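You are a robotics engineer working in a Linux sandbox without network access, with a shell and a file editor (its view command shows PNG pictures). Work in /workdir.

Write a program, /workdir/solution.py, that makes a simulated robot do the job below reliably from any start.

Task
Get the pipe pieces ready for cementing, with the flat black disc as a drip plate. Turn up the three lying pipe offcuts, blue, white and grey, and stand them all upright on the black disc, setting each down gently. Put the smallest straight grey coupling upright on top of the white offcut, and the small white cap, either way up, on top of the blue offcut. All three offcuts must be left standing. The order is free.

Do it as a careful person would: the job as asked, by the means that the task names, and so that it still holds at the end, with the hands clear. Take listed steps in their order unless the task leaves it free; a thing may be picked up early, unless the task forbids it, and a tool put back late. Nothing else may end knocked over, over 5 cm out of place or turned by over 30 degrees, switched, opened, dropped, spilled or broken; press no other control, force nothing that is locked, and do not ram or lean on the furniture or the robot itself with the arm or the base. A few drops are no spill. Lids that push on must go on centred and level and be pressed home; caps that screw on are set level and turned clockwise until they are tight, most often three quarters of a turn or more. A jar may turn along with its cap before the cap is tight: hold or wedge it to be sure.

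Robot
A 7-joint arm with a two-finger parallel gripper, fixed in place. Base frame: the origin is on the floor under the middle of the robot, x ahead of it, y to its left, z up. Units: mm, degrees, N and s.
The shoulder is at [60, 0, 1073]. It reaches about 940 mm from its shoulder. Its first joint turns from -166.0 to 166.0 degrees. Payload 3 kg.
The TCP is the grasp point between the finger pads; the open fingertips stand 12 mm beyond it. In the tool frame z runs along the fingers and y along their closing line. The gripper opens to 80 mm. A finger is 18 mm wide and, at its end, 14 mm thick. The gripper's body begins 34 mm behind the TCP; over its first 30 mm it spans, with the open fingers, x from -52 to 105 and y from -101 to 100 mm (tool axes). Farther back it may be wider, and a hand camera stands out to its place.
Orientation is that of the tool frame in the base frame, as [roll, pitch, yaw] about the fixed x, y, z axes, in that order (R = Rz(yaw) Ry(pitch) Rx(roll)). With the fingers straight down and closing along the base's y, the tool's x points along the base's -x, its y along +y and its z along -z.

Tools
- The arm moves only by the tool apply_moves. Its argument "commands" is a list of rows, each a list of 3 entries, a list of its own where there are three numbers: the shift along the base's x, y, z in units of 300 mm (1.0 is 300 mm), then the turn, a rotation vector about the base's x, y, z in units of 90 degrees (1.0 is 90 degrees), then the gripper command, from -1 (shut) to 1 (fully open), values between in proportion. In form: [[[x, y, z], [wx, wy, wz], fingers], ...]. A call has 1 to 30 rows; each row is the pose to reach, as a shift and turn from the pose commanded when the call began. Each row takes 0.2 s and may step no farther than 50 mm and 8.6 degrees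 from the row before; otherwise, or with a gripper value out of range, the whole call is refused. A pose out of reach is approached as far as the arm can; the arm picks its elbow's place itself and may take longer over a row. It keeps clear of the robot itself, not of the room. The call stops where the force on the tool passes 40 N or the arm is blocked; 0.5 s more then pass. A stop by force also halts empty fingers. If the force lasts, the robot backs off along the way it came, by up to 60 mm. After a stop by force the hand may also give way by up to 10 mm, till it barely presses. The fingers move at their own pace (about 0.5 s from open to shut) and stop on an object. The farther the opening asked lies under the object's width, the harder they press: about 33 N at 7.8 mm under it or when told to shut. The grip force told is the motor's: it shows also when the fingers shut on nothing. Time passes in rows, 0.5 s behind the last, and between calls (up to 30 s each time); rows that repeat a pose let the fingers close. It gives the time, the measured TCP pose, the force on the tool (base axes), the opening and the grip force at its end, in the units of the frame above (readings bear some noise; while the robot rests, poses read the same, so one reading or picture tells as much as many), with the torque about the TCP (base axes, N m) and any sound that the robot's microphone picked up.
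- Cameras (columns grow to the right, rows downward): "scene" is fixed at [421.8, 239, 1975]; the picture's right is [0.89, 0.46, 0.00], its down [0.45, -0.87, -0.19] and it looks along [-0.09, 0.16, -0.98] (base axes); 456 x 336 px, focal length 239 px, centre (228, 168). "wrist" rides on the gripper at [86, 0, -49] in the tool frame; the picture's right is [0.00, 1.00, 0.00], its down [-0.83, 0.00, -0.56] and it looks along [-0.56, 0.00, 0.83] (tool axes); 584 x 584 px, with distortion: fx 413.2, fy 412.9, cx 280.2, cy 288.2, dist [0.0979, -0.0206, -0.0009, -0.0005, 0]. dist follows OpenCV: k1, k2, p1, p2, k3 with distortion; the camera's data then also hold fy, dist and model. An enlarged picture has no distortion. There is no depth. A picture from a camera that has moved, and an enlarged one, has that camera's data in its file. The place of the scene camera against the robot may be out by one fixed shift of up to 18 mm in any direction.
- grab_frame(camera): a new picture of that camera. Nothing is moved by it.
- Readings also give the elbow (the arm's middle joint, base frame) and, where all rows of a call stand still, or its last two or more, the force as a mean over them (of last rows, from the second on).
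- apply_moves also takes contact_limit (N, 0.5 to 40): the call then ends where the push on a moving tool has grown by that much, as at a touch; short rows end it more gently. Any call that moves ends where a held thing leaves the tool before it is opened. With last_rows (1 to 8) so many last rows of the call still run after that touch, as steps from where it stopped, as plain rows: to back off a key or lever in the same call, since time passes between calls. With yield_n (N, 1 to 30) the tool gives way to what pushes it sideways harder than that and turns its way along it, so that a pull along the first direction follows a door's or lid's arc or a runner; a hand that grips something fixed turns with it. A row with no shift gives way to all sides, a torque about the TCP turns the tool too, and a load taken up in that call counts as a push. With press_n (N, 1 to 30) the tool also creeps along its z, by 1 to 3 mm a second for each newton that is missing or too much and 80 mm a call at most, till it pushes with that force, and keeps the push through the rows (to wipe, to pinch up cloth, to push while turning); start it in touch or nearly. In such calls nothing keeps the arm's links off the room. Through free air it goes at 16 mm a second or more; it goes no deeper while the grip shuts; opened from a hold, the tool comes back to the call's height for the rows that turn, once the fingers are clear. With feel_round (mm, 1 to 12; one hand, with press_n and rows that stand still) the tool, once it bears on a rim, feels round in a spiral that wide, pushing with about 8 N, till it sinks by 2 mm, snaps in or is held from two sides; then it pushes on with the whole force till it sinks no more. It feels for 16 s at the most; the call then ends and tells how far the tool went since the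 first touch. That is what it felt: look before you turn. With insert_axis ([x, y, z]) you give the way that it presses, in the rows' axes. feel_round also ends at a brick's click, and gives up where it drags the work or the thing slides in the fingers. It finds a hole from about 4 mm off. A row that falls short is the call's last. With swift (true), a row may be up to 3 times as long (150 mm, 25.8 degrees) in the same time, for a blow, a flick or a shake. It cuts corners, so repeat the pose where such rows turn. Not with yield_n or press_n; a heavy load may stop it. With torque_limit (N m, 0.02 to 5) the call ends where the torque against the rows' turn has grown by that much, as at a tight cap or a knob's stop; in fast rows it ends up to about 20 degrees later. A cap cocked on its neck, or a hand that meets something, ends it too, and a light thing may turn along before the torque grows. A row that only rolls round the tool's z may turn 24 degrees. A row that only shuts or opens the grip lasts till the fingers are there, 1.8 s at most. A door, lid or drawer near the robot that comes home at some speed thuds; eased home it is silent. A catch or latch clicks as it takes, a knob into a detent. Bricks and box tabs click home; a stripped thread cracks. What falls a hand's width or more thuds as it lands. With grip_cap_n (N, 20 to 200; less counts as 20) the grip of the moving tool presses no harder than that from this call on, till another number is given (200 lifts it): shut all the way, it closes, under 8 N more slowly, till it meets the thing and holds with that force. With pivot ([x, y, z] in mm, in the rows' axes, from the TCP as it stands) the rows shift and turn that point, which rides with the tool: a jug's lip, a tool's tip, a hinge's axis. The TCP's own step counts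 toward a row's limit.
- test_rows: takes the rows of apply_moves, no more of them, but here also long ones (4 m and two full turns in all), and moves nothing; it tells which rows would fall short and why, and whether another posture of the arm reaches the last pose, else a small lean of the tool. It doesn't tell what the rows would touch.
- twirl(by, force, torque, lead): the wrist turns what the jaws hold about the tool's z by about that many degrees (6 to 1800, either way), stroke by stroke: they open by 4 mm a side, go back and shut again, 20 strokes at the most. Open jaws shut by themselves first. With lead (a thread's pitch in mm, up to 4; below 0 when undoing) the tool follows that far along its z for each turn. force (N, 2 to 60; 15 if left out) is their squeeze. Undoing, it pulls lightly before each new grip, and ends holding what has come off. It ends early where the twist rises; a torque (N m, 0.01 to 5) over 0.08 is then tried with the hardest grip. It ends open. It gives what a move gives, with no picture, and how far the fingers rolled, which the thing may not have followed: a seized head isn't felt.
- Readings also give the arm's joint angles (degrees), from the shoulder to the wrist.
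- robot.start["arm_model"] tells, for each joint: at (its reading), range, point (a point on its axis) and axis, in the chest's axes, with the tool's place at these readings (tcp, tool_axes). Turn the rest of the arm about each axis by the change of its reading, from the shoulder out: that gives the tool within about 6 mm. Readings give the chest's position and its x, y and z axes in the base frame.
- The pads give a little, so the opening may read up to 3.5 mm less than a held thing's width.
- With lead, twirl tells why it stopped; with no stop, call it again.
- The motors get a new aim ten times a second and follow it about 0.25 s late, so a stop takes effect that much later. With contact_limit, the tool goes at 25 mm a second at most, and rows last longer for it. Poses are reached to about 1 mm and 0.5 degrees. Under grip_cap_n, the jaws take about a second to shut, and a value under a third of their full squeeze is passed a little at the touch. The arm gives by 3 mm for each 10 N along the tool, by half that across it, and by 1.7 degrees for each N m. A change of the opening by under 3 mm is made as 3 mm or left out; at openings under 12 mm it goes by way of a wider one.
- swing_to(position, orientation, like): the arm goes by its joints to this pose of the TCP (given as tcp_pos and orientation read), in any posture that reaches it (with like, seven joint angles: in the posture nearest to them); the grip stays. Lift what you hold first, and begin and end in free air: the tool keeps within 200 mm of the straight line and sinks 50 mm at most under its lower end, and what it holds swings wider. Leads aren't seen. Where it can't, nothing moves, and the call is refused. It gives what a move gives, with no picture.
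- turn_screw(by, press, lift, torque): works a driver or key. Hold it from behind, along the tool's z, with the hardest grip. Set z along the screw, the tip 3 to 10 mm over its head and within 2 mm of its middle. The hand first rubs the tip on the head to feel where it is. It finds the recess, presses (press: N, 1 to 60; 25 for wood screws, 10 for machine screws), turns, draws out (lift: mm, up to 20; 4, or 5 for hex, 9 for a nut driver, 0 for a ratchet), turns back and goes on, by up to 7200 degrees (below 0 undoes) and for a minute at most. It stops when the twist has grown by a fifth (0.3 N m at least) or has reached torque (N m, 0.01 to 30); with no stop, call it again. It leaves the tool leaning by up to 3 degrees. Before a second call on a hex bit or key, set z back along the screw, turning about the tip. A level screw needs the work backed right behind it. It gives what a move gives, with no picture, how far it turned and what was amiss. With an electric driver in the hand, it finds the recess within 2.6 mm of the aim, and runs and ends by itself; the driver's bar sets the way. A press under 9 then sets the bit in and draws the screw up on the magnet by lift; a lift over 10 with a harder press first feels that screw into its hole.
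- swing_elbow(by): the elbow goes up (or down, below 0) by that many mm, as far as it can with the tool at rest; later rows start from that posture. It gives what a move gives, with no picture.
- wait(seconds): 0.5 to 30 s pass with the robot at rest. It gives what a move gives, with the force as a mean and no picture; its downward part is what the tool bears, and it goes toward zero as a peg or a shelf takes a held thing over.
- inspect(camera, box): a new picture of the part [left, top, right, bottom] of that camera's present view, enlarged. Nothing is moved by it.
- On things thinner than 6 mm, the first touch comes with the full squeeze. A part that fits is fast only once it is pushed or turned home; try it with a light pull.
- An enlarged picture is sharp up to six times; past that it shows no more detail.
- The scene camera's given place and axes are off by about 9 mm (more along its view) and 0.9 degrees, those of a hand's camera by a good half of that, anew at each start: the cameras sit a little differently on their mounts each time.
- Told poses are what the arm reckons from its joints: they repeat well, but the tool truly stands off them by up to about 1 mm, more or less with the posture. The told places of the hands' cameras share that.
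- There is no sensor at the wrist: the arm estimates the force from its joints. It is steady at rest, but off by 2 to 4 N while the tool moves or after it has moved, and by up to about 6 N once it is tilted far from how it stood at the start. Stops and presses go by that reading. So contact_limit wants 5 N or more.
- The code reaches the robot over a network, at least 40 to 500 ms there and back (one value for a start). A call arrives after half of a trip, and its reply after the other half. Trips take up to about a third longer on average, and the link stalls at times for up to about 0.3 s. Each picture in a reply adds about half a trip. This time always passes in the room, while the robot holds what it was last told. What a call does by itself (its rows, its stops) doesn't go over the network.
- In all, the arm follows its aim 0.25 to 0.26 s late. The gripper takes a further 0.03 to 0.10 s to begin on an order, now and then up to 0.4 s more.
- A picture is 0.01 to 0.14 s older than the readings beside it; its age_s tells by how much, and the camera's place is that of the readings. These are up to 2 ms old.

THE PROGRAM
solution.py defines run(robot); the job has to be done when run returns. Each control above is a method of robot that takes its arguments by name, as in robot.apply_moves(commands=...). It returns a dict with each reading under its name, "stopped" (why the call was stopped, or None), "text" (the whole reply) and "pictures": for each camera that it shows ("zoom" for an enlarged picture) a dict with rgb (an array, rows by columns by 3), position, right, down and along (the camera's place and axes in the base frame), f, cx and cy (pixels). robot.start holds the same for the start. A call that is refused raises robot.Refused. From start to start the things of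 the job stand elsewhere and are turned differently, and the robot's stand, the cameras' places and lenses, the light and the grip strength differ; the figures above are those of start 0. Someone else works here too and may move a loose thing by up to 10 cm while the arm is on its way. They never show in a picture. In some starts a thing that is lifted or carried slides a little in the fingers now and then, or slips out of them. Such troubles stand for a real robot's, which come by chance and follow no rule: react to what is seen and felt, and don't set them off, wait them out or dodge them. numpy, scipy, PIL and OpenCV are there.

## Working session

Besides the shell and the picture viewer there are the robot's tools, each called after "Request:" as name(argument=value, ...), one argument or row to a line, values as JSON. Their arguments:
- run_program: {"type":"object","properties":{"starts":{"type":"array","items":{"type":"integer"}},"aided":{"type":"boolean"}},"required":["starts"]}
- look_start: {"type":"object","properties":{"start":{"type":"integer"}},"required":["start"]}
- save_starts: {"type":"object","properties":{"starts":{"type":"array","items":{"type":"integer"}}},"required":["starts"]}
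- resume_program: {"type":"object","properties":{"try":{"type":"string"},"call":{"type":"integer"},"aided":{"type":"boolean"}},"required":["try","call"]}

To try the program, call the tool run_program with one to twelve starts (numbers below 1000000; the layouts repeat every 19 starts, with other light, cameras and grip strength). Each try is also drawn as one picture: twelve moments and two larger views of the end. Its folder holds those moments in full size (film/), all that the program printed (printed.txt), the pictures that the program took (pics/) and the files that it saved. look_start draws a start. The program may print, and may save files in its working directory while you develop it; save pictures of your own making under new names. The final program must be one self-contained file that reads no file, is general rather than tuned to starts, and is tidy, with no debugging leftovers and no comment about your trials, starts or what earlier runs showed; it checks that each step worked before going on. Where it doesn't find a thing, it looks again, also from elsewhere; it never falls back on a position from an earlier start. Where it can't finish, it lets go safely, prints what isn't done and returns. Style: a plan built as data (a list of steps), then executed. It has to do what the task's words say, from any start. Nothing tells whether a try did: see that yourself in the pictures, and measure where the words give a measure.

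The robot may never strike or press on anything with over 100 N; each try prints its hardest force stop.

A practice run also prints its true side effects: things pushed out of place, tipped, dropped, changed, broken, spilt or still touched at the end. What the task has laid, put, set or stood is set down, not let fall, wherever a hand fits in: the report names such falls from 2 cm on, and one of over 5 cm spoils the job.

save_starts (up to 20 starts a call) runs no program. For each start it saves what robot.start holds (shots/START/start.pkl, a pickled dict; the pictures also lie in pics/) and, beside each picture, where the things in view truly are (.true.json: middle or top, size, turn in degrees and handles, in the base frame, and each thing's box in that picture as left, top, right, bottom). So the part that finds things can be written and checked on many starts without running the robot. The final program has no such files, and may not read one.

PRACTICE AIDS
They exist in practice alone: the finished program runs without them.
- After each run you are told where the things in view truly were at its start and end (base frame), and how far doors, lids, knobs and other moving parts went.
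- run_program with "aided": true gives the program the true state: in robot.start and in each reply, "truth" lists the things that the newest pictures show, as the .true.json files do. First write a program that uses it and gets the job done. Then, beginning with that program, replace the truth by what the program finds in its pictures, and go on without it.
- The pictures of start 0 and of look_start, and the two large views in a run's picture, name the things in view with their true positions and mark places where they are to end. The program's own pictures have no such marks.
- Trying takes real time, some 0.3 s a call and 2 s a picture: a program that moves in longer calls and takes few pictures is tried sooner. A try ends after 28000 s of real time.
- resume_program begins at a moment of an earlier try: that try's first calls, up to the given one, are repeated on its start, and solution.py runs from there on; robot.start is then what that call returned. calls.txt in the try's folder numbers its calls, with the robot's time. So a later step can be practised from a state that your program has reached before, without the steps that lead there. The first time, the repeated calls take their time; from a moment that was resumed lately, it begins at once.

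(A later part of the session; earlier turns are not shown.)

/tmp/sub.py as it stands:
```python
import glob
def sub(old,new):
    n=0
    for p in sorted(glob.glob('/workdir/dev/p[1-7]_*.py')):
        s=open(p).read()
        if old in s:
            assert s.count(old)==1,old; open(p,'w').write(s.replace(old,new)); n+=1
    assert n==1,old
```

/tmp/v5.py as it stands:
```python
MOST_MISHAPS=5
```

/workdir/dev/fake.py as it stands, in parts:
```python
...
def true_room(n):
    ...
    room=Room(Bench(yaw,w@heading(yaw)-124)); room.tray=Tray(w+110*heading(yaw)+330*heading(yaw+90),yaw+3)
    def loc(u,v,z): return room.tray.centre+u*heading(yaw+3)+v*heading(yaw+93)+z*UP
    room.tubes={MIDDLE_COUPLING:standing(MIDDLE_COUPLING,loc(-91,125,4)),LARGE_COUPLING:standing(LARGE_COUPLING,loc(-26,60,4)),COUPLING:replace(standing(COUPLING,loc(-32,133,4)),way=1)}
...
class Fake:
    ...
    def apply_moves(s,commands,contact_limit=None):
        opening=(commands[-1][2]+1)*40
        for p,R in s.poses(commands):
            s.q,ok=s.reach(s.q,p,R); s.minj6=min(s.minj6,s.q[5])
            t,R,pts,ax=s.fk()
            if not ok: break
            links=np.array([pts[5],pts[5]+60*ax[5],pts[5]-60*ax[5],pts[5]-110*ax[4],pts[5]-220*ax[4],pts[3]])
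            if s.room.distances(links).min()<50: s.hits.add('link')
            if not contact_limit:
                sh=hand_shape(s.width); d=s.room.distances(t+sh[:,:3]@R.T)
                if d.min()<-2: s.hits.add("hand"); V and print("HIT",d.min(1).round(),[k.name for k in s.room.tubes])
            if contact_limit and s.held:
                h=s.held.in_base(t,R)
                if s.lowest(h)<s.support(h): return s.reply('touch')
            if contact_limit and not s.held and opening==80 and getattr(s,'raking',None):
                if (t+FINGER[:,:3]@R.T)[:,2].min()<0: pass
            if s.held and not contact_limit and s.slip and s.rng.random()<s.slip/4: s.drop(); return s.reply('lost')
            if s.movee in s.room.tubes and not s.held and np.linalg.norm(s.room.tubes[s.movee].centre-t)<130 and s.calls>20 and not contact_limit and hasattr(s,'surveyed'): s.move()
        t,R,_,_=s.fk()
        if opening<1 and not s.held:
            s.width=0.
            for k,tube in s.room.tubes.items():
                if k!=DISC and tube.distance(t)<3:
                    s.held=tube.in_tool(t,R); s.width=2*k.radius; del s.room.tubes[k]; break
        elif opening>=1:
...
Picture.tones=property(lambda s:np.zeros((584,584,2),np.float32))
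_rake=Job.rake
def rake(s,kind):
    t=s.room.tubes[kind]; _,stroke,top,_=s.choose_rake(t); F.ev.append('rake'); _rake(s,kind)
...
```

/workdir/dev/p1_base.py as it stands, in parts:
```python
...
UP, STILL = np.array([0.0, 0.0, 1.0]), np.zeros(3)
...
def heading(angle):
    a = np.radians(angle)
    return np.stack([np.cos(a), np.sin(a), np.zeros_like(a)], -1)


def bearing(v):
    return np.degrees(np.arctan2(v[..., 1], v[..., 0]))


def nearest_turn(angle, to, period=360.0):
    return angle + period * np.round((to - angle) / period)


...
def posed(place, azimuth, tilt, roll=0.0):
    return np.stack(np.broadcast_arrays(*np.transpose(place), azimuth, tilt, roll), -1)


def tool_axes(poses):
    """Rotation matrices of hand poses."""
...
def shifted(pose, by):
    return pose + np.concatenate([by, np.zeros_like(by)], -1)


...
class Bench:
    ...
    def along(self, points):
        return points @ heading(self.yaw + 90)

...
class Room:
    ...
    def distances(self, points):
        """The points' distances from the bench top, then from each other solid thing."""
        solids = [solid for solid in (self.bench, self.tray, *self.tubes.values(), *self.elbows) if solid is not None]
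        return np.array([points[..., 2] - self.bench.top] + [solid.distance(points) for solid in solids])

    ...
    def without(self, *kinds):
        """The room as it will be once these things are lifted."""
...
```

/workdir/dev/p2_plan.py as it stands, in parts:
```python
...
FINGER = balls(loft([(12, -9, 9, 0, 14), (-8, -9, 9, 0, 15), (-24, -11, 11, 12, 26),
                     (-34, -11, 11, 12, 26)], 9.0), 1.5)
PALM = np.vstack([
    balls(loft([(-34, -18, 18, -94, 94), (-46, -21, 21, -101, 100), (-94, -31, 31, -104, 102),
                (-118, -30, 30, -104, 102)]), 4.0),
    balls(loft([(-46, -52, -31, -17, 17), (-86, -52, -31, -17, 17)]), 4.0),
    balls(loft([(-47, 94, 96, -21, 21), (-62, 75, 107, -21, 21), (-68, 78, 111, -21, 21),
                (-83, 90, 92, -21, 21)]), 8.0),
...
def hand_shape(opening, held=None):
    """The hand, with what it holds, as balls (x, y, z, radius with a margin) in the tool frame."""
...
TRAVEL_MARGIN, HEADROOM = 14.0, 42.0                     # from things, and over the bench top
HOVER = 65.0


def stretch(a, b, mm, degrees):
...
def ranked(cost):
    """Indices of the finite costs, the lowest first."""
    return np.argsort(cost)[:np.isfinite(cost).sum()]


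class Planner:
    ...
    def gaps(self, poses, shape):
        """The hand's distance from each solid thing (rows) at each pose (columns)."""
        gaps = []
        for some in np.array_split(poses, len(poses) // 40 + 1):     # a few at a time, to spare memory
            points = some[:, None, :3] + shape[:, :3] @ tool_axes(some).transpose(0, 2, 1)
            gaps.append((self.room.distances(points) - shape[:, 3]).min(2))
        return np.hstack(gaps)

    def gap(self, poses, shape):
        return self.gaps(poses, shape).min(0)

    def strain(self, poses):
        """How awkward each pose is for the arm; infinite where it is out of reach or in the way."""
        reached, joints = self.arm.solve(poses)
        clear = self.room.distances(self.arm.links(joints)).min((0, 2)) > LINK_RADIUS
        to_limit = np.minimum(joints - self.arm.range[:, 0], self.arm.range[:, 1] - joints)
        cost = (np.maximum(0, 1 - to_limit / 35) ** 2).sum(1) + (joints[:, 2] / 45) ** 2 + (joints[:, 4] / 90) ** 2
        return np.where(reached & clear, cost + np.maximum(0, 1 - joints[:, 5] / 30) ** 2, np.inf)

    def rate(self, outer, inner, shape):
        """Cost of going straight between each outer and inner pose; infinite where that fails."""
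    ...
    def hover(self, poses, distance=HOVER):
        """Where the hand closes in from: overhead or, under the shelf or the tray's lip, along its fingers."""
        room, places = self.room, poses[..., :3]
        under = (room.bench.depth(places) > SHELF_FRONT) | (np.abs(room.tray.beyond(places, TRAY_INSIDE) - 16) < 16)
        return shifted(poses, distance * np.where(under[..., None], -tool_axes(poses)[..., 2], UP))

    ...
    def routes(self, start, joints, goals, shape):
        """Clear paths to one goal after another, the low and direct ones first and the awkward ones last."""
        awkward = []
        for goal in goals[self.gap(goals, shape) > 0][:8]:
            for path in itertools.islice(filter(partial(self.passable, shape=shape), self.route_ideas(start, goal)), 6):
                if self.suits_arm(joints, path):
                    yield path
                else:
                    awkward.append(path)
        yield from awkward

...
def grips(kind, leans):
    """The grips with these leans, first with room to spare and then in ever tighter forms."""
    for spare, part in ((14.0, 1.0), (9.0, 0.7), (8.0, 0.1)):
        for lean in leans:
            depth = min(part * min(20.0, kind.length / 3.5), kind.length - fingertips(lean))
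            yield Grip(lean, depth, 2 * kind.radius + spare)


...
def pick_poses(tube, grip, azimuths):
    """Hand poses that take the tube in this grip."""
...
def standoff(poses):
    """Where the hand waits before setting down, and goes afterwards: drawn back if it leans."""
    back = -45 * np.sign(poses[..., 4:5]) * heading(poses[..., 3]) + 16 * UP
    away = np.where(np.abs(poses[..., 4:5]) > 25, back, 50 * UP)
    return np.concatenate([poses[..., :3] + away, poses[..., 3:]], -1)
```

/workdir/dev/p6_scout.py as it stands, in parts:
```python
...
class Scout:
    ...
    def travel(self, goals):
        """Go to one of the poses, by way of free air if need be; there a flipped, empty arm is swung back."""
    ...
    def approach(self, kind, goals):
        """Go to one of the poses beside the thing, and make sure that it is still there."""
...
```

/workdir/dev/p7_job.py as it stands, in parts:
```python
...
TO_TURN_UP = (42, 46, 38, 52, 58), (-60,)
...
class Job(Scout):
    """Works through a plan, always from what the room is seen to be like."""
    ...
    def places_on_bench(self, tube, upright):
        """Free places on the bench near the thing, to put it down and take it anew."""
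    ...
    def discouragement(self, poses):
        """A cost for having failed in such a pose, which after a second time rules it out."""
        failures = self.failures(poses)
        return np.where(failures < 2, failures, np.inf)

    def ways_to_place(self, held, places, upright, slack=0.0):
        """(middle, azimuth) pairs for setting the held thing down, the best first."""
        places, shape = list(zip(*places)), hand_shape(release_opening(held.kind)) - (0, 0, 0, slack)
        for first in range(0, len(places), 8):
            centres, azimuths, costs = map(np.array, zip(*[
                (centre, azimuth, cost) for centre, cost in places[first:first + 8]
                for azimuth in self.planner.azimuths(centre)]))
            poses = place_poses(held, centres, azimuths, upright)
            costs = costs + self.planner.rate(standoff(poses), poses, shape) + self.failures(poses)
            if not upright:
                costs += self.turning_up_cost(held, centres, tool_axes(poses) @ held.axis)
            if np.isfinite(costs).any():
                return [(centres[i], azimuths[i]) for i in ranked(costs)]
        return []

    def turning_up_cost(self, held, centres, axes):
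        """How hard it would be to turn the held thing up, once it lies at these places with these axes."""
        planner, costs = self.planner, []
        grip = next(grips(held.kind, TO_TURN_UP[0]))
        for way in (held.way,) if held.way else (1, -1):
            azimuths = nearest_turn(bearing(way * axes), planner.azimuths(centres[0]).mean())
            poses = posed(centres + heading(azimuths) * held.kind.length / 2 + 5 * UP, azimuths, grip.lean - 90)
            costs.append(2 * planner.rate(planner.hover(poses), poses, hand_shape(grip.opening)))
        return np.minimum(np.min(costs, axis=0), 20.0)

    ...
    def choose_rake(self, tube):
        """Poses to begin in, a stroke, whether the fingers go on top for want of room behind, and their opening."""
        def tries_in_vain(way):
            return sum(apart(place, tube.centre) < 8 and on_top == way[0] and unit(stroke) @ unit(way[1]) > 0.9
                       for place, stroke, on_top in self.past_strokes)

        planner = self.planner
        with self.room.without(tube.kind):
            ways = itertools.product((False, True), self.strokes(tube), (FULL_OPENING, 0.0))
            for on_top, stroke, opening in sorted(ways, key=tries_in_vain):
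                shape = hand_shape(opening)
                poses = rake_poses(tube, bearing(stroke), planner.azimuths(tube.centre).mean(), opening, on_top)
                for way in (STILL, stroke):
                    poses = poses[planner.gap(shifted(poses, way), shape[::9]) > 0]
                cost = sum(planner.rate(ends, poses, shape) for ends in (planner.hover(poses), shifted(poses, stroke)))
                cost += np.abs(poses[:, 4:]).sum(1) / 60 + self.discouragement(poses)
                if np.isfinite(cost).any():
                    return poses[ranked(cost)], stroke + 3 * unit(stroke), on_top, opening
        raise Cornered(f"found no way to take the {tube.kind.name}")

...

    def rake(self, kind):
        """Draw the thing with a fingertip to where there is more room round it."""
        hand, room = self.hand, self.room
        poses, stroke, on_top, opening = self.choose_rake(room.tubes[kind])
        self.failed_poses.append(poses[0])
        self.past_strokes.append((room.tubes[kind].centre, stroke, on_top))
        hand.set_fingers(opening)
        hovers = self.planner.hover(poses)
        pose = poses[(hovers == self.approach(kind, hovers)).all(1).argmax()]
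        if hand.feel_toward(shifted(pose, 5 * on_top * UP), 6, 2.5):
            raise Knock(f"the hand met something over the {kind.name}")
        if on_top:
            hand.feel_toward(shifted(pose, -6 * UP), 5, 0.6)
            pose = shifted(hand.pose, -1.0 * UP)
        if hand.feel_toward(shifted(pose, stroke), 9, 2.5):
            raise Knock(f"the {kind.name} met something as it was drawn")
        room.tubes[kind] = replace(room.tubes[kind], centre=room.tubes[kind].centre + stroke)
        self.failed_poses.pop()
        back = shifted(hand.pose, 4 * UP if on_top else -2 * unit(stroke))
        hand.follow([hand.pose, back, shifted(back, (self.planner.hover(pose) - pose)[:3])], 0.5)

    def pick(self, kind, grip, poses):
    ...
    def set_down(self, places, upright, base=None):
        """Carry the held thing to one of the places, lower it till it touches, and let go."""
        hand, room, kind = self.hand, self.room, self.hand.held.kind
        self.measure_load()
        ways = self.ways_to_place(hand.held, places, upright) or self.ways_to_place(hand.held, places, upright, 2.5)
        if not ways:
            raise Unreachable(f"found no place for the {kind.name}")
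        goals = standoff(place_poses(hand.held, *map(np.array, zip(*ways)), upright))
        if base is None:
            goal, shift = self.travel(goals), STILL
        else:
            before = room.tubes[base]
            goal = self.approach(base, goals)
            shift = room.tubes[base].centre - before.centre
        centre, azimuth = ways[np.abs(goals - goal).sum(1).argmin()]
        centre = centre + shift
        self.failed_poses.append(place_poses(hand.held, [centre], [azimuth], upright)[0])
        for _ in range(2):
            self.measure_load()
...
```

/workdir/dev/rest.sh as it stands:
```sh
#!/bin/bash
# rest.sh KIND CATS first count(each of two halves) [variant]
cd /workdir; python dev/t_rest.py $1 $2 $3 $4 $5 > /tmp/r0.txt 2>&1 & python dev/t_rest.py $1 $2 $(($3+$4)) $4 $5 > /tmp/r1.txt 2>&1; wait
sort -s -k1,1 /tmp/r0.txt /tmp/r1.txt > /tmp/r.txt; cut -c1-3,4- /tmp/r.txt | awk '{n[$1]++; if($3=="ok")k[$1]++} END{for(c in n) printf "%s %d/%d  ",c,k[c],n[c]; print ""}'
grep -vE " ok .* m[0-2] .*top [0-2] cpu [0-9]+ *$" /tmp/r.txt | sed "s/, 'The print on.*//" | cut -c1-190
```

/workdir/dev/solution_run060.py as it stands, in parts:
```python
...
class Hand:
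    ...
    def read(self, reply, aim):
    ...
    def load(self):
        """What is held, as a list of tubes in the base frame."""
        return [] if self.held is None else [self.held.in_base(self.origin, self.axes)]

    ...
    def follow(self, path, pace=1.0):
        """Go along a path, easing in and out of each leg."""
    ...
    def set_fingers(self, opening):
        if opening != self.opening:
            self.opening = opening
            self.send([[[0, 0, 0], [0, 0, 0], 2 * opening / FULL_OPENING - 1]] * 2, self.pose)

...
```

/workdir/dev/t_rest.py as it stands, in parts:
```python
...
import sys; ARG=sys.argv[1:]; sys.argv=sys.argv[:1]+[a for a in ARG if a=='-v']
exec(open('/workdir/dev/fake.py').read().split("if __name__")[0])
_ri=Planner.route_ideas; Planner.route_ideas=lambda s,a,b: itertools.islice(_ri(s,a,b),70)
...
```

Request:
resume_program(
  try="060_start537",
  call=353,
  aided=true,
)

```text
start 537: the program ran to its end; ended at 1161 s after 348 calls; force stops 0; side effects: none; picture: runs/064_start537/film.png
truly, at the start (base frame, mm): pipe offcut middle [438.0, 283.0, 875.0], turned -45.0 degrees; reactor disc middle [767.0, 320.0, 863.0], turned 17.0 degrees; pipe coupling middle [163.0, 659.0, 884.0], turned -136.0 degrees; pipe offcut middle [566.0, 170.0, 875.0], turned -45.0 degrees; pipe offcut middle [668.0, 32.0, 875.0], turned -45.0 degrees; end cap middle [608.0, 100.0, 868.0], turned 81.0 degrees; parts tray middle [283.0, 594.0, 915.0], turned -132.0 degrees; pipe coupling middle [220.0, 615.0, 892.0], turned -131.0 degrees; pipe coupling middle [129.0, 610.0, 887.0], turned -121.0 degrees; pipe elbow middle [382.0, 588.0, 883.0], turned -122.0 degrees; pipe elbow middle [319.0, 655.0, 880.0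], turned -138.0 degrees; small parts bin middle [534.0, 704.0, 1200.0], turned -135.0 degrees
truly, at the end (base frame, mm): pipe offcut middle [731.0, 348.0, 917.0], turned 126.0 degrees; reactor disc middle [767.0, 320.0, 863.0], turned 17.0 degrees; pipe coupling middle [732.0, 347.0, 987.0], turned 5.0 degrees; pipe offcut middle [793.0, 333.0, 907.0], turned 9.0 degrees; pipe offcut middle [762.0, 277.0, 932.0], turned 21.0 degrees; end cap middle [762.0, 278.0, 1005.0], turned 17.0 degrees; thread tape middle [845.0, 392.0, 1212.0], turned -19.0 degrees; small parts bin middle [845.0, 392.0, 1230.0], turned -135.0 degrees; flare nut middle [767.0, 470.0, 1214.0], turned 101.0 degrees; small parts bin middle [767.0, 470.0, 1230.0], turned -135.0 degrees; cable gland middle [689.0, 548.0, 1219.0], turned 168.0 degrees; small parts bin middle [689.0, 548.0, 1230.0], turned -135.0 degrees
Trying again: the smallest coupling is no longer in the fingers.
Trying again: the smallest coupling is no longer in the fingers.
robot time 1160.6 pictures 60
```

```bash
cd /workdir; grep -vE '^     ' runs/064_start537/moves.txt | cut -c1-170 | awk '/take|do |GRIP|RAKE|TROUBLE|WAY|TRUTH|MARKS|pick|put_aside|set_down|let_go|read_way/' | grep -v PIC | head -90
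```

```text
  WAY 0 [-0.92 -0.38  0.  ] {'tilt': 88, 'yaw': 117.0}
> 687.4 read_way_up smallest coupling
  MARKS 0
  MARKS 0
  WAY 0 [-0.92 -0.39  0.  ] {'tilt': 88, 'yaw': 117.0}
  GRIP (Grip(lean=41, depth=11.5, opening=50.0, askew=True), array([560., 553., 877., -49., -49.,   0.]))
> 728.2 pick smallest coupling
  TRUTH moved smallest coupling [556.0, 558.0, 875.0] -> [554.0, 562.0, 876.0] 92
> 742.5 let_go
  WAY 0 [-0.78 -0.62  0.  ] {'tilt': 89, 'yaw': 130.0}
> 781.0 read_way_up smallest coupling
  MARKS 0
  MARKS 0
  WAY 0 [-0.79 -0.61  0.  ] {'tilt': 89, 'yaw': 130.0}
  GRIP (Grip(lean=90, depth=11.142857142857142, opening=42.0, askew=False), array([538., 358., 874.,  38.,   0.,   0.]))
> 793.5 pick smallest coupling
> 808.8 put_aside
> 808.8 put_aside/set_down
  TROUBLE found no place for the smallest coupling
> 810.0 put_aside/set_down
  WAY 0 [ 0.77 -0.64  0.  ] {'tilt': 88, 'yaw': 55.0}
> 840.4 read_way_up smallest coupling
  MARKS 0
  MARKS 0
  MARKS 0
  MARKS 0
  WAY 0 [ 0.76 -0.65  0.  ] {'tilt': 88, 'yaw': 55.0}
  GRIP (Grip(lean=38, depth=7.799999999999999, opening=37.0, askew=False), array([539., 343., 877., -40., -52.,   0.]))
> 868.6 pick smallest coupling
> 897.1 put_aside
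> 897.1 put_aside/set_down
  TROUBLE the smallest coupling is no longer in the fingers
  TROUBLE the smallest coupling is no longer in the fingers
  TRUTH moved smallest coupling [704.0, 396.0, 883.0] -> [716.0, 414.0, 875.0] 88
  WAY 0 [-0.89 -0.45  0.  ] {'tilt': 88, 'yaw': -68.0}
> 952.0 read_way_up smallest coupling
  MARKS 0
  MARKS 0
  WAY 0 [-0.89 -0.45  0.  ] {'tilt': 88, 'yaw': -68.0}
  GRIP (Grip(lean=41, depth=19.5, opening=50.0, askew=True), array([717., 414., 877., 160., -49.,   0.]))
> 959.2 pick smallest coupling
> 972.2 let_go
  TRUTH moved smallest coupling [537.0, 353.0, 885.0] -> [537.0, 356.0, 875.0] 88
  TRUTH moved tray [282.0, 596.0, 915.0] -> [259.0, 612.0, 915.0]
  TRUTH moved large coupling [219.0, 617.0, 892.0] -> [198.0, 634.0, 892.0] 0
  WAY 0 [-0.87 -0.5   0.  ] {'tilt': 88, 'yaw': -65.0}
> 994.9 read_way_up smallest coupling
  MARKS 0
  MARKS 0
  MARKS 0
  WAY 0 [-0.87 -0.49  0.  ] {'tilt': 88, 'yaw': -65.0}
  GRIP (Grip(lean=90, depth=11.142857142857142, opening=42.0, askew=False), array([528., 353., 874., 209.,   0.,   0.]))
> 1018.7 pick smallest coupling
> 1033.6 put_aside
> 1033.6 put_aside/set_down
  TROUBLE found no place for the smallest coupling
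> 1034.8 put_aside/set_down
  TROUBLE the smallest coupling is no longer in the fingers
  TROUBLE the smallest coupling is no longer in the fingers
  TRUTH moved smallest coupling [521.0, 347.0, 875.0] -> [521.0, 339.0, 875.0] 88
  WAY 0 [-0.99  0.11  0.  ] {'tilt': 88, 'yaw': 78.0}
> 1070.0 read_way_up smallest coupling
  MARKS -1
  WAY -1 [-0.99  0.11  0.  ] {'tilt': 88, 'yaw': 78.0}
  GRIP (Grip(lean=42, depth=11.142857142857142, opening=42.0, askew=False), array([529., 340., 877.,  -6., -48.,   0.]))
> 1074.3 pick smallest coupling
> 1089.4 set_down white offcut
  GRIP (Grip(lean=-38, depth=np.float64(-1.497082321211586), opening=48.0, askew=False), array([608., 100., 877.,  -5., -38.,   0.]))
> 1119.8 pick white cap
> 1132.5 set_down blue offcut
```

```bash
cd /workdir; awk '/^> 868.6/,/^> 994.9/' runs/064_start537/moves.txt | cut -c1-190 | sed 's/\[(.*//' 
```

```text
> 868.6 choose_grip smallest coupling smallest coupling
  GRIP (Grip(lean=38, depth=7.799999999999999, opening=37.0, askew=False), array([539., 343., 877., -40., -52.,   0.]))
> 868.6 pick smallest coupling
     871.6 2 [547.5, 357.7, 946.5] [179.9, 14.0, 21.2] [-1.8, -1.1, 1.4] 37.2 [23, 26, 14, 101, -2, 68, -164]  
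     873.5 4 [497.9, 307.2, 946.8] [179.9, 13.9, 21.2] [-0.9, -0.9, 0.7] 37.2 [20, 14, 14, 118, 0, 62, -166]  
     874.7 3 [497.7, 308.7, 961.0] [179.9, 14.0, 21.2] [0.2, -1.0, -0.3] 37.2 [20, 13, 15, 117, 0, 64, -166]  
     878.4 15 [495.5, 303.0, 959.7] [-180.0, -8.1, -59.1] [-1.0, -2.9, 0.4] 37.2 [27, 6, 10, 129, -12, 47, -76]  
     882.1 15 [492.3, 297.8, 958.7] [179.5, -29.9, -139.9] [-0.5, -1.8, -0.8] 37.2 [34, 21, 1, 104, -2, 84, -4]  
     885.8 15 [489.8, 292.9, 956.7] [-179.6, -51.9, 139.5] [0.9, -0.8, 0.4] 37.2 [24, 19, -4, 114, 44, 83, 39]  
     887.1 3 [488.9, 293.5, 942.1] [179.6, -51.9, 139.8] [1.1, -2.8, 0.3] 37.2 [24, 20, -4, 115, 45, 81, 37]  
     888.6 4 [538.8, 342.5, 942.3] [180.0, -51.9, 139.6] [0.8, -2.6, -0.3] 37.2 [24, 30, -2, 100, 46, 84, 43]  
  PIC 30 pick smallest coupling
  SIGHT smallest coupling loose YES s=0.62 e=0.56 sh=1.00 col=True shift=[1.1 1.1 0. ] err [-0.   0.3 -1.7] tilt 90/88
     891.6 4 [540.4, 343.7, 922.7] [-179.4, -52.2, 140.4] [1.1, -1.5, 0.2] 37.2 [24, 33, -2, 98, 45, 84, 41]  
     894.3 10 [540.2, 344.1, 876.5] [179.8, -52.2, 141.1] [1.8, -2.0, -0.1] 37.2 [24, 37, -1, 98, 46, 80, 38]  
     895.6 2 [540.2, 344.1, 876.6] [179.8, -52.2, 141.1] [1.3, -2.0, -0.2] 31.0 [24, 37, -1, 98, 46, 80, 38]  
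     897.1 4 [539.7, 343.6, 902.3] [179.8, -51.7, 141.0] [1.7, -2.0, -0.6] 31.0 [24, 34, -2, 99, 45, 81, 40]  
> 897.1 put_aside
> 897.1 put_aside/set_down
  PIC 31 put_aside/set_down
  LOAD smallest coupling s=0.55 change=[ 0.4 -1.   0.5] 0.0 err [-0.4  0.7 -1.1] tilt 90/87
     903.6 5 [518.2, 335.3, 949.4] [179.8, -51.7, 141.0] [0.7, -1.1, -1.2] 31.0 [25, 26, -3, 105, 45, 83, 41]  
     907.2 16 [494.9, 299.0, 1038.5] [179.9, -24.2, -168.4] [0.6, -0.9, 0.0] 0.0 [32, 12, -1, 105, 8, 86, 18] stopped in row 15: the held thing left the tool; the commanded pose is now the m
  TROUBLE the smallest coupling is no longer in the fingers
  TROUBLE the smallest coupling is no longer in the fingers
> 907.2 recover
> 907.2 find smallest coupling
  TRUTH moved smallest coupling [704.0, 396.0, 883.0] -> [716.0, 414.0, 875.0] 88
     909.3 4 [528.0, 300.2, 1049.1] [180.0, -33.7, -175.1] [-0.7, -2.6, -0.1] 0.0 [29, 23, -2, 89, 13, 100, 21]  
     910.8 2 [528.7, 299.4, 1048.8] [180.0, -33.8, -175.1] [-1.0, -1.5, -0.2] 80.0 [29, 23, -2, 89, 13, 100, 21]  
  PIC 32 find smallest coupling
  SIGHT smallest coupling strict no s=0.14 e=0.09 sh=1.00 col=None shift=[-20.  -11.2   0. ] err [-250.1 -129.    -1.7] tilt 90/88
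     915.0 4 [487.7, 259.5, 1048.1] [179.9, -33.8, -175.1] [0.2, -2.4, 0.4] 80.0 [29, 13, -3, 104, 12, 96, 19]  
     916.3 3 [488.6, 258.9, 1065.1] [180.0, -33.7, -175.1] [0.5, -2.1, -0.2] 80.0 [28, 12, -3, 102, 12, 98, 19]  
     919.8 14 [451.1, 295.7, 1062.8] [-179.9, -34.2, -100.3] [-0.1, -1.8, 1.9] 80.0 [36, 8, 9, 109, -20, 93, -30]  
     921.0 3 [450.9, 295.7, 1048.5] [180.0, -34.3, -100.4] [-1.7, -1.6, 0.7] 80.0 [36, 9, 9, 110, -20, 91, -29]  
     922.5 4 [493.8, 337.8, 1048.9] [179.8, -33.8, -99.9] [-1.4, -0.9, 0.5] 80.0 [37, 19, 9, 96, -21, 95, -30]  
  PIC 33 find smallest coupling
  SIGHT smallest coupling strict no s=0.15 e=0.10 sh=1.00 col=None shift=[-19.6 -11.5   0. ] err [-249.8 -129.3   -1.7] tilt 90/88
     926.7 4 [451.8, 295.5, 1049.2] [179.9, -33.7, -99.9] [-1.3, -0.3, 1.5] 80.0 [36, 8, 9, 110, -20, 90, -30]  
     928.0 3 [451.8, 295.4, 1063.8] [179.8, -33.8, -99.9] [-2.2, -2.2, -0.9] 80.0 [36, 8, 10, 109, -20, 92, -30]  
     931.5 14 [487.1, 259.2, 1218.8] [180.0, -34.0, -175.3] [-0.6, -2.7, -0.8] 80.0 [26, 12, -1, 80, 13, 120, 24]  
     932.8 3 [487.5, 259.8, 1204.5] [-180.0, -34.1, -175.1] [-0.9, -1.1, -0.2] 80.0 [26, 11, -1, 83, 13, 118, 23]  
     934.2 4 [527.3, 299.1, 1205.2] [-180.0, -34.0, -175.1] [-0.7, -1.8, 0.0] 80.0 [27, 24, 0, 65, 14, 122, 26]  
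  PIC 34 find smallest coupling
  SIGHT smallest coupling strict no s=0.18 e=0.21 sh=1.00 col=None shift=[20.   3.2  0. ] err [-210.1 -114.7   -1.7] tilt 90/88
     938.4 4 [488.5, 259.5, 1204.3] [-180.0, -34.0, -175.1] [0.1, -0.3, -1.9] 80.0 [26, 11, -1, 83, 13, 118, 23]  
     939.6 3 [487.6, 259.5, 1220.5] [-180.0, -34.0, -175.1] [-0.2, -1.0, -0.7] 80.0 [26, 12, -1, 80, 13, 120, 24]  
     943.5 16 [528.2, 284.4, 1116.0] [-179.8, -33.8, -86.2] [-2.5, -2.3, 2.7] 80.0 [31, 11, 11, 99, -28, 93, -48]  
     947.4 16 [569.3, 307.2, 1010.4] [-179.9, -34.5, 2.1] [-2.0, -2.5, 0.8] 80.0 [22, 4, 8, 131, -51, 21, -107]  
     948.7 3 [569.8, 308.7, 995.6] [-179.9, -33.7, 2.0] [-0.8, -2.1, 1.3] 80.0 [22, 6, 8, 131, -53, 20, -105]  
     950.8 7 [675.5, 414.2, 996.1] [179.7, -33.8, 2.5] [-1.8, -0.6, 0.1] 80.0 [29, 28, 7, 99, -44, 31, -114]  
  PIC 35 find smallest coupling
  SIGHT smallest coupling strict YES s=0.65 e=0.64 sh=1.00 col=True shift=[-2.  -2.1  0. ] err [ 0.2 -0.1 -1.7] tilt 90/88
  WAY 0 [-0.89 -0.45  0.  ] {'tilt': 88, 'yaw': -68.0}
> 952.0 read_way_up smallest coupling
     954.6 6 [660.5, 426.6, 922.9] [-179.9, -48.1, -12.9] [-2.1, -1.9, 1.2] 80.0 [46, 35, -7, 98, -69, 35, -71]  
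  PIC 36 read_way_up smallest coupling
  SIGHT smallest coupling loose YES s=0.59 e=0.57 sh=1.00 col=True shift=[0.4 0.2 0. ] err [ 0.6  0.1 -1.7] tilt 90/88
  MARKS 0
     958.1 5 [659.6, 411.5, 922.0] [-179.6, -48.0, 1.9] [-2.4, -0.3, 0.1] 80.0 [43, 33, -10, 103, -82, 20, -72]  
  PIC 37 read_way_up smallest coupling
  SIGHT smallest coupling loose YES s=0.60 e=0.60 sh=1.00 col=True shift=[ 0.2 -0.1  0. ] err [ 0.8  0.  -1.7] tilt 90/88
  MARKS 0
  WAY 0 [-0.89 -0.45  0.  ] {'tilt': 88, 'yaw': -68.0}
> 959.2 choose_grip smallest coupling smallest coupling
  GRIP (Grip(lean=41, depth=19.5, opening=50.0, askew=True), array([717., 414., 877., 160., -49.,   0.]))
> 959.2 pick smallest coupling
     961.6 2 [659.5, 411.6, 921.8] [-179.7, -48.0, 1.8] [-2.4, -0.2, 0.0] 49.9 [43, 33, -10, 103, -82, 20, -72]  
     963.7 6 [671.2, 430.8, 919.9] [179.7, -48.8, -19.9] [-2.3, -1.5, 2.6] 49.9 [46, 39, -6, 92, -64, 43, -71]  
  PIC 38 pick smallest coupling
  SIGHT smallest coupling loose YES s=0.60 e=0.59 sh=1.00 col=True shift=[ 0.6 -0.1  0. ] err [ 1.5 -0.1 -1.7] tilt 90/88
     966.7 4 [685.5, 426.2, 907.2] [179.9, -49.3, -20.0] [-3.3, -2.8, 0.6] 49.9 [46, 41, -7, 90, -65, 42, -70]  
     969.4 10 [717.8, 413.8, 876.9] [180.0, -48.9, -20.5] [-3.6, -2.7, 1.4] 49.9 [43, 48, -8, 84, -65, 40, -71]  
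     970.7 2 [717.7, 413.9, 876.9] [180.0, -48.9, -20.4] [-3.4, -2.7, 1.1] 46.2 [43, 47, -8, 84, -65, 40, -71]  
     972.2 4 [699.6, 419.7, 894.0] [180.0, -48.9, -20.4] [-1.6, -2.7, -0.3] 46.2 [44, 44, -7, 88, -65, 41, -71]  
> 972.2 let_go
     975.1 10 [532.3, 349.6, 967.0] [180.0, -48.9, -20.4] [-2.2, -1.1, 1.2] 46.2 [51, 11, -7, 127, -72, 44, -59]  
     980.0 21 [532.5, 350.1, 926.7] [180.0, -48.9, -20.4] [-2.1, -2.4, 1.7] 46.2 [51, 16, -7, 126, -76, 43, -53]  
     984.9 21 [533.4, 350.0, 889.7] [-179.5, -49.0, -20.9] [-3.1, -2.1, 1.2] 46.2 [53, 21, -9, 125, -79, 41, -48]  
     986.9 21 [538.1, 352.0, 887.8] [-177.9, -49.2, -22.5] [-3.0, -1.8, 2.4] 46.2 [53, 22, -10, 124, -80, 40, -46] stopped in row 7: the arm was blocked (hand on something outside); the comm
  TRUTH moved smallest coupling [537.0, 353.0, 885.0] -> [537.0, 356.0, 875.0] 88
     988.1 2 [537.3, 352.2, 887.6] [-178.0, -49.2, -22.4] [-2.7, -1.6, 2.6] 59.2 [53, 22, -9, 124, -80, 40, -47]  
  TRUTH moved tray [282.0, 596.0, 915.0] -> [259.0, 612.0, 915.0]
  TRUTH moved large coupling [219.0, 617.0, 892.0] -> [198.0, 634.0, 892.0] 0
     989.8 5 [496.0, 368.0, 903.5] [-177.9, -49.1, -22.5] [-0.8, -1.8, 0.1] 59.2 [55, 17, -7, 128, -77, 44, -46]  
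> 989.8 find smallest coupling
     992.5 7 [497.9, 368.8, 1048.6] [179.8, -34.2, -23.1] [-0.5, -2.0, -0.2] 59.2 [50, 2, -3, 124, -43, 50, -82]  
     993.8 2 [497.9, 369.2, 1049.0] [179.8, -34.2, -23.6] [-1.7, -2.0, -0.7] 80.0 [50, 2, -3, 124, -43, 51, -82]  
  PIC 39 find smallest coupling
  SIGHT smallest coupling strict YES s=0.63 e=0.61 sh=1.00 col=True shift=[-1.4  3.9  0. ] err [-0.5  0.1 -1.7] tilt 90/88
  WAY 0 [-0.87 -0.5   0.  ] {'tilt': 88, 'yaw': -65.0}
> 994.9 read_way_up smallest coupling
```

```bash
cd /workdir; python - <<'E'
exec(open('/tmp/sub.py').read())
sub('''        hand, room, kind = self.hand, self.room, self.hand.held.kind
        centres, costs = self.places_on_bench(hand.load[0], False)
        turns = np.array([0.0, -50.0, 50.0])
        azimuths = np.tile(hand.pose[3] + turns, len(centres))
        poses = posed(np.repeat(centres, len(turns), axis=0) + 90 * UP, azimuths, *hand.pose[4:])
        poses[:, :3] -= tool_axes(poses) @ hand.held.centre
        with suppress(Unreachable):
            self.travel(poses[ranked((costs[:, None] + np.abs(turns) / 50).ravel() + self.planner.strain(poses))])
''','''        hand, room, planner, kind = self.hand, self.room, self.planner, self.hand.held.kind
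        (places, costs), turns = self.places_on_bench(hand.load[0], False), np.arange(-150.0, 151.0, 25.0)
        centres = np.repeat(places, len(turns), axis=0)
        poses = posed(centres, np.tile(hand.pose[3] + turns, len(places)), *hand.pose[4:])
        poses[:, :3] -= tool_axes(poses) @ hand.held.centre
        shape = hand_shape(hand.width + 13, hand.held)
        poses[:, 2] += 2 - planner.gaps(poses, shape)[0]
        above = shifted(poses, 50 * UP)
        costs = (costs[:, None] + np.abs(turns) / 50).ravel()
        costs += planner.rate(above, poses, shape) + planner.rate(standoff(poses), poses, shape)
        if not hand.load[0].upright:
            costs += self.turning_up_cost(hand.held, centres, poses)
        with suppress(Unreachable):
            self.travel(above[ranked(costs)])
''')
sub("costs += self.turning_up_cost(held, centres, tool_axes(poses) @ held.axis)","costs += self.turning_up_cost(held, centres, poses)")
sub('''    def turning_up_cost(self, held, centres, axes):
        """How hard it would be to turn the held thing up, once it lies at these places with these axes."""
        planner, costs = self.planner, []
        grip = next(grips(held.kind, TO_TURN_UP[0]))
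        for way in (held.way,) if held.way else (1, -1):
            azimuths = nearest_turn(bearing(way * axes), planner.azimuths(centres[0]).mean())
            poses = posed(centres + heading(azimuths) * held.kind.length / 2 + 5 * UP, azimuths, grip.lean - 90)
            costs.append(2 * planner.rate(planner.hover(poses), poses, hand_shape(grip.opening)))
''','''    def turning_up_cost(self, held, centres, poses):
        """How hard it would be to turn the held thing up, once it is laid at these places in these poses."""
        planner, costs = self.planner, []
        grip = next(grips(held.kind, TO_TURN_UP[0]))
        for way in (held.way,) if held.way else (1, -1):
            azimuths = nearest_turn(bearing(way * tool_axes(poses) @ held.axis), planner.azimuths(centres[0]).mean())
            picks = posed(centres + heading(azimuths) * held.kind.length / 2 + 5 * UP, azimuths, grip.lean - 90)
            costs.append(2 * planner.rate(planner.hover(picks), picks, hand_shape(grip.opening)))
''')
p='/workdir/dev/fake.py'; s=open(p).read()
old=s[s.index("            if s.room.distances(links).min()<50"):s.index("            if contact_limit and s.held:")]
s=s.replace(old,'''            if s.room.distances(links).min()<54: s.hits.add('link'); V and print('LINK',s.room.distances(links).min(1).round())
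            sh=PALM if contact_limit else hand_shape(s.width)
            with s.room.without(getattr(s,'raking',None)): d=s.room.distances(t+sh[:,:3]@R.T)-np.maximum(sh[:,3]-9,0)
            if d.min()<-2: s.hits.add("hand"); V and print("HIT",d.min(1).round(),[k.name for k in s.room.tubes])
''')
s=s.replace("""            if contact_limit and not s.held and opening==80 and getattr(s,'raking',None):
                if (t+FINGER[:,:3]@R.T)[:,2].min()<0: pass
""","")
s=s.replace("_rake=Job.rake\n","_rake0=Job.rake\ndef _rake(s,kind):\n    F.raking=kind\n    try: _rake0(s,kind)\n    finally: F.raking=None\n")
open(p,'w').write(s)
E
echo "MOST_MISHAPS=7" > /tmp/v5.py; (dev/rest.sh COUPLING ABEFG 10 8 /tmp/v5.py > /tmp/mc1.txt 2>&1; cp /tmp/r.txt /tmp/mc1_all.txt) ; cat /tmp/mc1.txt
```

```text
Still running in the background as job /tmp/bash_jobs.1000/e1220602d505 (pid 15363).
```

```bash
cat /tmp/mc1.txt
```

```text
A 16/16  B 12/16  E 15/16  F 15/16  G 15/16  
B 11 ok   yaw 45 front 336 d 413 a -196 ax 108 m2 calls 348 rakes 1 top 12 cpu 130  {"the it is still out of the fingers' reac": 2}
B 14 FAIL yaw 45 front 336 d 403 a -198 ax 46 m7 calls 66 rakes 0 top 0 cpu 49  {'found no way to take the it.': 7
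B 16 ok   yaw 45 front 336 d 406 a -200 ax 76 m1 calls 120 rakes 1 top 3 cpu 44  
B 17 FAIL yaw 45 front 436 d 413 a -179 ax 110 m7 calls 18 rakes 0 top 0 cpu 40  {'found no way to take the it.': 7
B 19 ok   yaw 45 front 436 d 415 a -221 up m2 calls 142 rakes 0 top 0 cpu 12  {'found no clear way.': 1}
B 21 FAIL yaw 0 front 386 d 401 a -201 ax 45 m7 calls 19 rakes 0 top 0 cpu 61  {'found no way to take the it.': 7
B 23 FAIL yaw 45 front 386 d 412 a -194 ax 158 m7 calls 34 rakes 0 top 1 cpu 59 ['hand'] {'found no way to take the it.': 7
B 25 ok   yaw 45 front 386 d 432 a -217 ax 118 m2 calls 228 rakes 0 top 4 cpu 64 ['hand'] {'found no clear way.': 2}
E 17 FAIL yaw 45 front 436 d 310 a 178 ax 107 m7 calls 18 rakes 0 top 0 cpu 44  {'found no way to take the it.': 7
F 14 FAIL yaw 45 front 336 d 494 a -752 ax 177 m7 calls 41 rakes 0 top 0 cpu 54  {'found no way to take the it.': 7
G 13 FAIL yaw 45 front 386 d 53 a -145 ax 77 m7 calls 59 rakes 1 top 0 cpu 66  {'found no clear way.': 7}
G 15 ok   yaw 0 front 436 d 37 a -233 ax 140 m1 calls 63 rakes 0 top 0 cpu 17  {'found no clear way.': 1}
G 18 ok   yaw 45 front 336 d 48 a -170 ax 113 m1 calls 55 rakes 1 top 0 cpu 16  {'found no way to take the it.': 1}
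G 25 ok   yaw 45 front 386 d 56 a -190 ax 141 m2 calls 78 rakes 0 top 0 cpu 14  {'found no clear way.': 2}
```

```bash
cd /workdir; echo "MOST_MISHAPS=3" > /tmp/v3.py; (python dev/t_rest.py COUPLING G 13 1 /tmp/v3.py -v | cut -c1-150 | tail -75 > /tmp/o1.txt) & (python dev/t_rest.py COUPLING B 23 1 /tmp/v3.py -v | cut -c1-150 | grep -B8 -A2 HIT | head -40 > /tmp/o2.txt); wait; cat /tmp/o1.txt /tmp/o2.txt
```

```text
> find smallest coupling
     [ 335.  323. 1048.] [ 0. -0. -0.] [ 46  -5  -7 128  23  84  37] 80 
     [ 335.  323. 1048.] [ -5. -34.  -0.] [ 46  -5  -7 128  23  84  37] 80 
> read_way_up smallest coupling
     [275. 312. 978.] [ -5. -34.  -0.] [ 53 -23   2 158   0  43  16] 80 
     [275. 312. 978.] [40.  2. -0.] [ 53 -23   2 158   0  43  16] 80 
> choose_grip smallest coupling smallest coupling
  GRIP (Grip(lean=41, depth=19.5, opening=50.0, askew=True), array([293., 327., 877., 220., -49.,   0.]))
> pick smallest coupling
     [275. 312. 978.] [40.  2. -0.] [ 53 -23   2 158   0  43  16] 50 
     [ 340.  375. 1110.] [40.  2. -0.] [ 63 -10  -1 124 -23  76 -60] 50 
Trying again: found no clear way.
> recover
> find smallest coupling
     [ 266.  360. 1049.] [130. -24.   0.] [ 67 -11   6 134 -28  78 -46] 50 
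     [ 266.  360. 1049.] [130. -34.  -0.] [ 67 -11   6 134 -28  78 -46] 80 
     [ 266.  360. 1049.] [130. -34.  -0.] [ 67 -11   6 134 -28  78 -46] 80 
> choose_grip smallest coupling smallest coupling
  GRIP (Grip(lean=41, depth=19.5, opening=50.0, askew=True), array([293., 327., 877., 220., -49.,   0.]))
> pick smallest coupling
     [ 266.  360. 1049.] [130. -34.  -0.] [ 67 -11   6 134 -28  78 -46] 50 
     [ 326.  390. 1110.] [130. -34.  -0.] [ 67 -20   1 140 -49  57 -80] 50 
Trying again: found no clear way.
> recover
> find smallest coupling
     [ 251.  331. 1049.] [175. -42.  -0.] [ 71 -31   1 157 -42  54 -78] 50 
     [ 251.  331. 1049.] [175. -34.  -0.] [ 71 -31   1 157 -42  54 -78] 80 
     [ 251.  331. 1049.] [175. -34.  -0.] [ 71 -31   1 157 -42  54 -78] 80 
> choose_grip smallest coupling smallest coupling
  GRIP None
> rake smallest coupling
     [ 251.  331. 1049.] [175. -34.  -0.] [ 71 -31   1 157 -42  54 -78] 0 
     [ 251.  331. 1069.] [175. -34.  -0.] [ 72 -33   1 155 -40  57 -80] 0 
     [ 256.  337. 1069.] [175. -34.  -0.] [ 65 -33   1 155 -22  50 -39] 0 
     [ 261.  344. 1069.] [118.  -7. -19.] [ 43 -37  28 159 -34  41  23] 0 
     [261. 344. 967.] [ 62.  20. -38.] [ 29 -25  41 162 -51  29  44] 0 
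     [261. 344. 967.] [ 62.  20. -38.] [ 29 -25  41 162 -51  29  44] 0 
     [261. 344. 902.] [ 62.  20. -38.] [ 15 -11  53 159 -74  30  67] 0 
     [287. 330. 902.] [ 62.  20. -38.] [ 12 -11  50 159 -80  28  68] 0 
     [285. 331. 902.] [ 62.  20. -38.] [ 12 -11  51 159 -79  28  67] 0 
     [285. 331. 967.] [ 62.  20. -38.] [ 25 -26  40 163 -54  26  43] 0 
> find smallest coupling
     [282. 334. 974.] [ 62.  20. -38.] [ 27 -26  39 163 -52  27  41] 0 
     [ 267.  381. 1196.] [ 62.  20. -38.] [ 32   5  31  93  -1 122  33] 0 
     [ 267.  381. 1196.] [ 37. -36. -19.] [ 32   5  31  93  -1 122  33] 0 
     [ 289.  344. 1120.] [ 37. -36. -19.] [ 29  -3  29 113  -3 104  -8] 0 
     [ 336.  352. 1049.] [ 65. -34.   0.] [ 28   6  28 113  -8  95  -7] 0 
     [ 336.  352. 1049.] [ 65. -34.  -0.] [ 28   6  28 113  -8  95  -7] 80 
     [ 336.  352. 1049.] [ 65. -34.  -0.] [ 28   6  28 113  -8  95  -7] 80 
> choose_grip smallest coupling smallest coupling
  GRIP (Grip(lean=41, depth=19.5, opening=50.0, askew=True), array([316., 315., 877., 216., -49.,   0.]))
> pick smallest coupling
     [ 336.  352. 1049.] [ 65. -34.  -0.] [ 28   6  28 113  -8  95  -7] 50 
     [ 354.  362. 1110.] [ 65. -34.  -0.] [ 33 -12  31 129 -36  75 -65] 50 
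     [ 354.  362. 1110.] [141. -42.   0.] [ 33 -12  31 129 -36  75 -65] 50 
Trying again: found no clear way.
> recover
> find white cap
     [ 660.  200. 1041.] [141. -42.   0.] [  14   14    6  107  -12   55 -113] 50 
     [ 660.  200. 1041.] [141. -10.  -0.] [  14   14    6  107  -12   55 -113] 80 
     [ 660.  200. 1041.] [141. -10.  -0.] [  14   14    6  107  -12   55 -113] 80 
> find blue offcut
     [ 707.  232. 1143.] [141. -10.  -0.] [  20    8    2  111  -55   32 -104] 80 
     [ 707.  232. 1143.] [166. -48.  -0.] [  20    8    2  111  -55   32 -104] 80 
G 13 FAIL yaw 45 front 386 d 53 a -145 ax 77 m3 calls 39 rakes 1 top 0 cpu 23  
> rake smallest coupling
     [540. 553. 982.] [-66. -48.   0.] [23 35 23 93 46 49 77] 0 
     [538. 583. 953.] [-66. -48.   0.] [24 44 25 83 34 52 51] 0 
     [538. 583. 953.] [-37. -40.  20.] [24 44 25 83 34 52 51] 0 
     [514. 621. 911.] [-37. -40.  20.] [29 49 25 80 33 48 52] 0 
     [514. 621. 900.] [-37. -40.  20.] [29 50 25 80 33 47 51] 0 
     [532. 645. 899.] [-37. -40.  20.] [32 56 23 69 31 51 54] 0 
     [532. 645. 903.] [-37. -40.  20.] [32 56 23 69 31 51 55] 0 
HIT [ 67.  -5.  32. 399. 307.  21.  78.  60. 341.  79. 149. 162. 240. 248.
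 217. 227.] ['middle coupling', 'large coupling', 'smallest coupling', 'white offcut', 'grey offcut', 'blue offcut', 'white cap', 'black disc']
HIT [ 71.  -7.  32. 402. 311.  18.  77.  60. 339.  82. 153. 166. 244. 252.
 221. 231.] ['middle coupling', 'large coupling', 'smallest coupling', 'white offcut', 'grey offcut', 'blue offcut', 'white cap', 'black disc']
     [555. 606. 950.] [-37. -40.  20.] [27 50 23 73 31 55 54] 0 
```

```bash
cd /workdir; python - <<'E'
exec(open('/tmp/sub.py').read())
sub('''                cost = sum(planner.rate(ends, poses, shape) for ends in (planner.hover(poses), shifted(poses, stroke)))
                cost += np.abs(poses[:, 4:]).sum(1) / 60 + self.discouragement(poses)
''','''                ends = shifted(poses, stroke)
                legs = (planner.hover(poses), poses), (ends, poses), (planner.hover(ends), ends)
                cost = sum(planner.rate(outer, inner, shape) for outer, inner in legs)
                cost += np.abs(poses[:, 4:]).sum(1) / 60 + self.discouragement(poses)
''')
sub('''        hand.follow([hand.pose, back, shifted(back, (self.planner.hover(pose) - pose)[:3])], 0.5)
''','''        hand.follow([hand.pose, back, self.planner.hover(back)], 0.5)
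''')
sub('''        self.failed_poses.append(poses[0])
        self.past_strokes.append((room.tubes[kind].centre, stroke, on_top))
        hand.set_fingers(opening)
        hovers = self.planner.hover(poses)
        pose = poses[(hovers == self.approach(kind, hovers)).all(1).argmax()]
''','''        self.past_strokes.append((room.tubes[kind].centre, stroke, on_top))
        pose = self.hover_over(kind, poses, opening)
''')
sub('''        self.failed_poses.append(poses[0])
        hand.set_fingers(grip.opening)
        hover = self.approach(kind, self.planner.hover(poses))
        tube = room.tubes[kind]
        poses = pick_poses(tube, grip, hover[3] + np.array([-20.0, 0.0, 20.0]))
        pose = poses[np.abs(poses[:, 3] - hover[3]).argmin()]
''','''        azimuth = self.hover_over(kind, poses, grip.opening)[3]
        tube = room.tubes[kind]
        poses = pick_poses(tube, grip, azimuth + np.array([-20.0, 0.0, 20.0]))
        pose = poses[np.abs(poses[:, 3] - azimuth).argmin()]
''')
sub('''    def rake(self, kind):
''','''    def hover_over(self, kind, poses, opening):
        """Bring the hand over one of these poses at the thing; that one counts as failed until it has worked."""
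        hovers = self.planner.hover(poses)
        self.hand.set_fingers(opening)
        try:
            pose = poses[(hovers == self.approach(kind, hovers)).all(1).argmax()]
        except Trouble as trouble:
            self.failed_poses += list(poses[:MOST_GOALS if isinstance(trouble, Unreachable) else 1])
            raise
        self.failed_poses.append(pose)
        return pose

    def rake(self, kind):
''')
sub("for goal in goals[self.gap(goals, shape) > 0][:8]:","for goal in goals[self.gap(goals, shape) > 0][:MOST_GOALS]:")
sub("HOVER = 65.0\n","HOVER = 65.0\nMOST_GOALS = 8                                           # that a way is looked for\n")
p='/workdir/dev/fake.py'; s=open(p).read()
s=s.replace("    def loc(u,v,z)","    room.bench=replace(room.bench,low_from=room.bench.along(room.tray.centre)-208+40)\n    def loc(u,v,z)")
open(p,'w').write(s)
E
(dev/rest.sh COUPLING G 10 10 /tmp/v5.py > /tmp/mc1.txt 2>&1; cp /tmp/r.txt /tmp/mc1_all.txt) ; cat /tmp/mc1.txt
```

```text
G 20/20  
G 13 ok   yaw 45 front 386 d 53 a -145 ax 77 m3 calls 81 rakes 1 top 0 cpu 33  {'found no clear way.': 2, 'found no way to take the it.': 1}
G 15 ok   yaw 0 front 436 d 37 a -233 ax 140 m1 calls 63 rakes 0 top 0 cpu 15  {'found no clear way.': 1}
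G 18 ok   yaw 45 front 336 d 48 a -170 ax 113 m1 calls 71 rakes 1 top 0 cpu 16  {'found no way to take the it.': 1}
G 25 ok   yaw 45 front 386 d 56 a -190 ax 141 m2 calls 78 rakes 0 top 0 cpu 14  {'found no clear way.': 2}
```

```bash
cd /workdir; (python dev/fake.py 0 25 > /tmp/f0.txt 2>&1 & python dev/fake.py 25 25 > /tmp/f1.txt 2>&1; wait); cat /tmp/f0.txt /tmp/f1.txt | awk '{n[$2]++} END{for(k in n) print k,n[k]}'; cat /tmp/f0.txt /tmp/f1.txt | grep -vE "OK .* \[\] \[.*\] \{\}" | cut -c1-220
```

```text
Still running in the background as job /tmp/bash_jobs.1000/6173f12cccb0 (pid 15613).
```

```bash
cat /tmp/bash_jobs.1000/6173f12cccb0/stdout; cat /tmp/f0.txt | awk '{print $12}' | tr '\n' ' '
```

```text
OK 48
FAIL 2
20 FAIL calls 192 tests 49 swings 0 minj6 27 cpu 74 [] ['slip grey offcut', 'moved smallest coupling'] {'found no way to take the smallest coupling.': 15, 'Not done: the smallest coupling is not seen standing on the ': 1
22 OK   calls 180 tests 33 swings 0 minj6 23 cpu 13 ['hand'] ['moved white cap', 'slip white cap'] {}
36 FAIL calls 190 tests 44 swings 0 minj6 17 cpu 390 [] ['moved smallest coupling'] {'found no way to take the smallest coupling.': 15, 'Not done: the smallest coupling is not seen standing on the ': 1}
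21 9 12 17 9 10 11 11 10 9 10 12 11 12 10 10 11 10 9 9 74 13 13 12 9 
```

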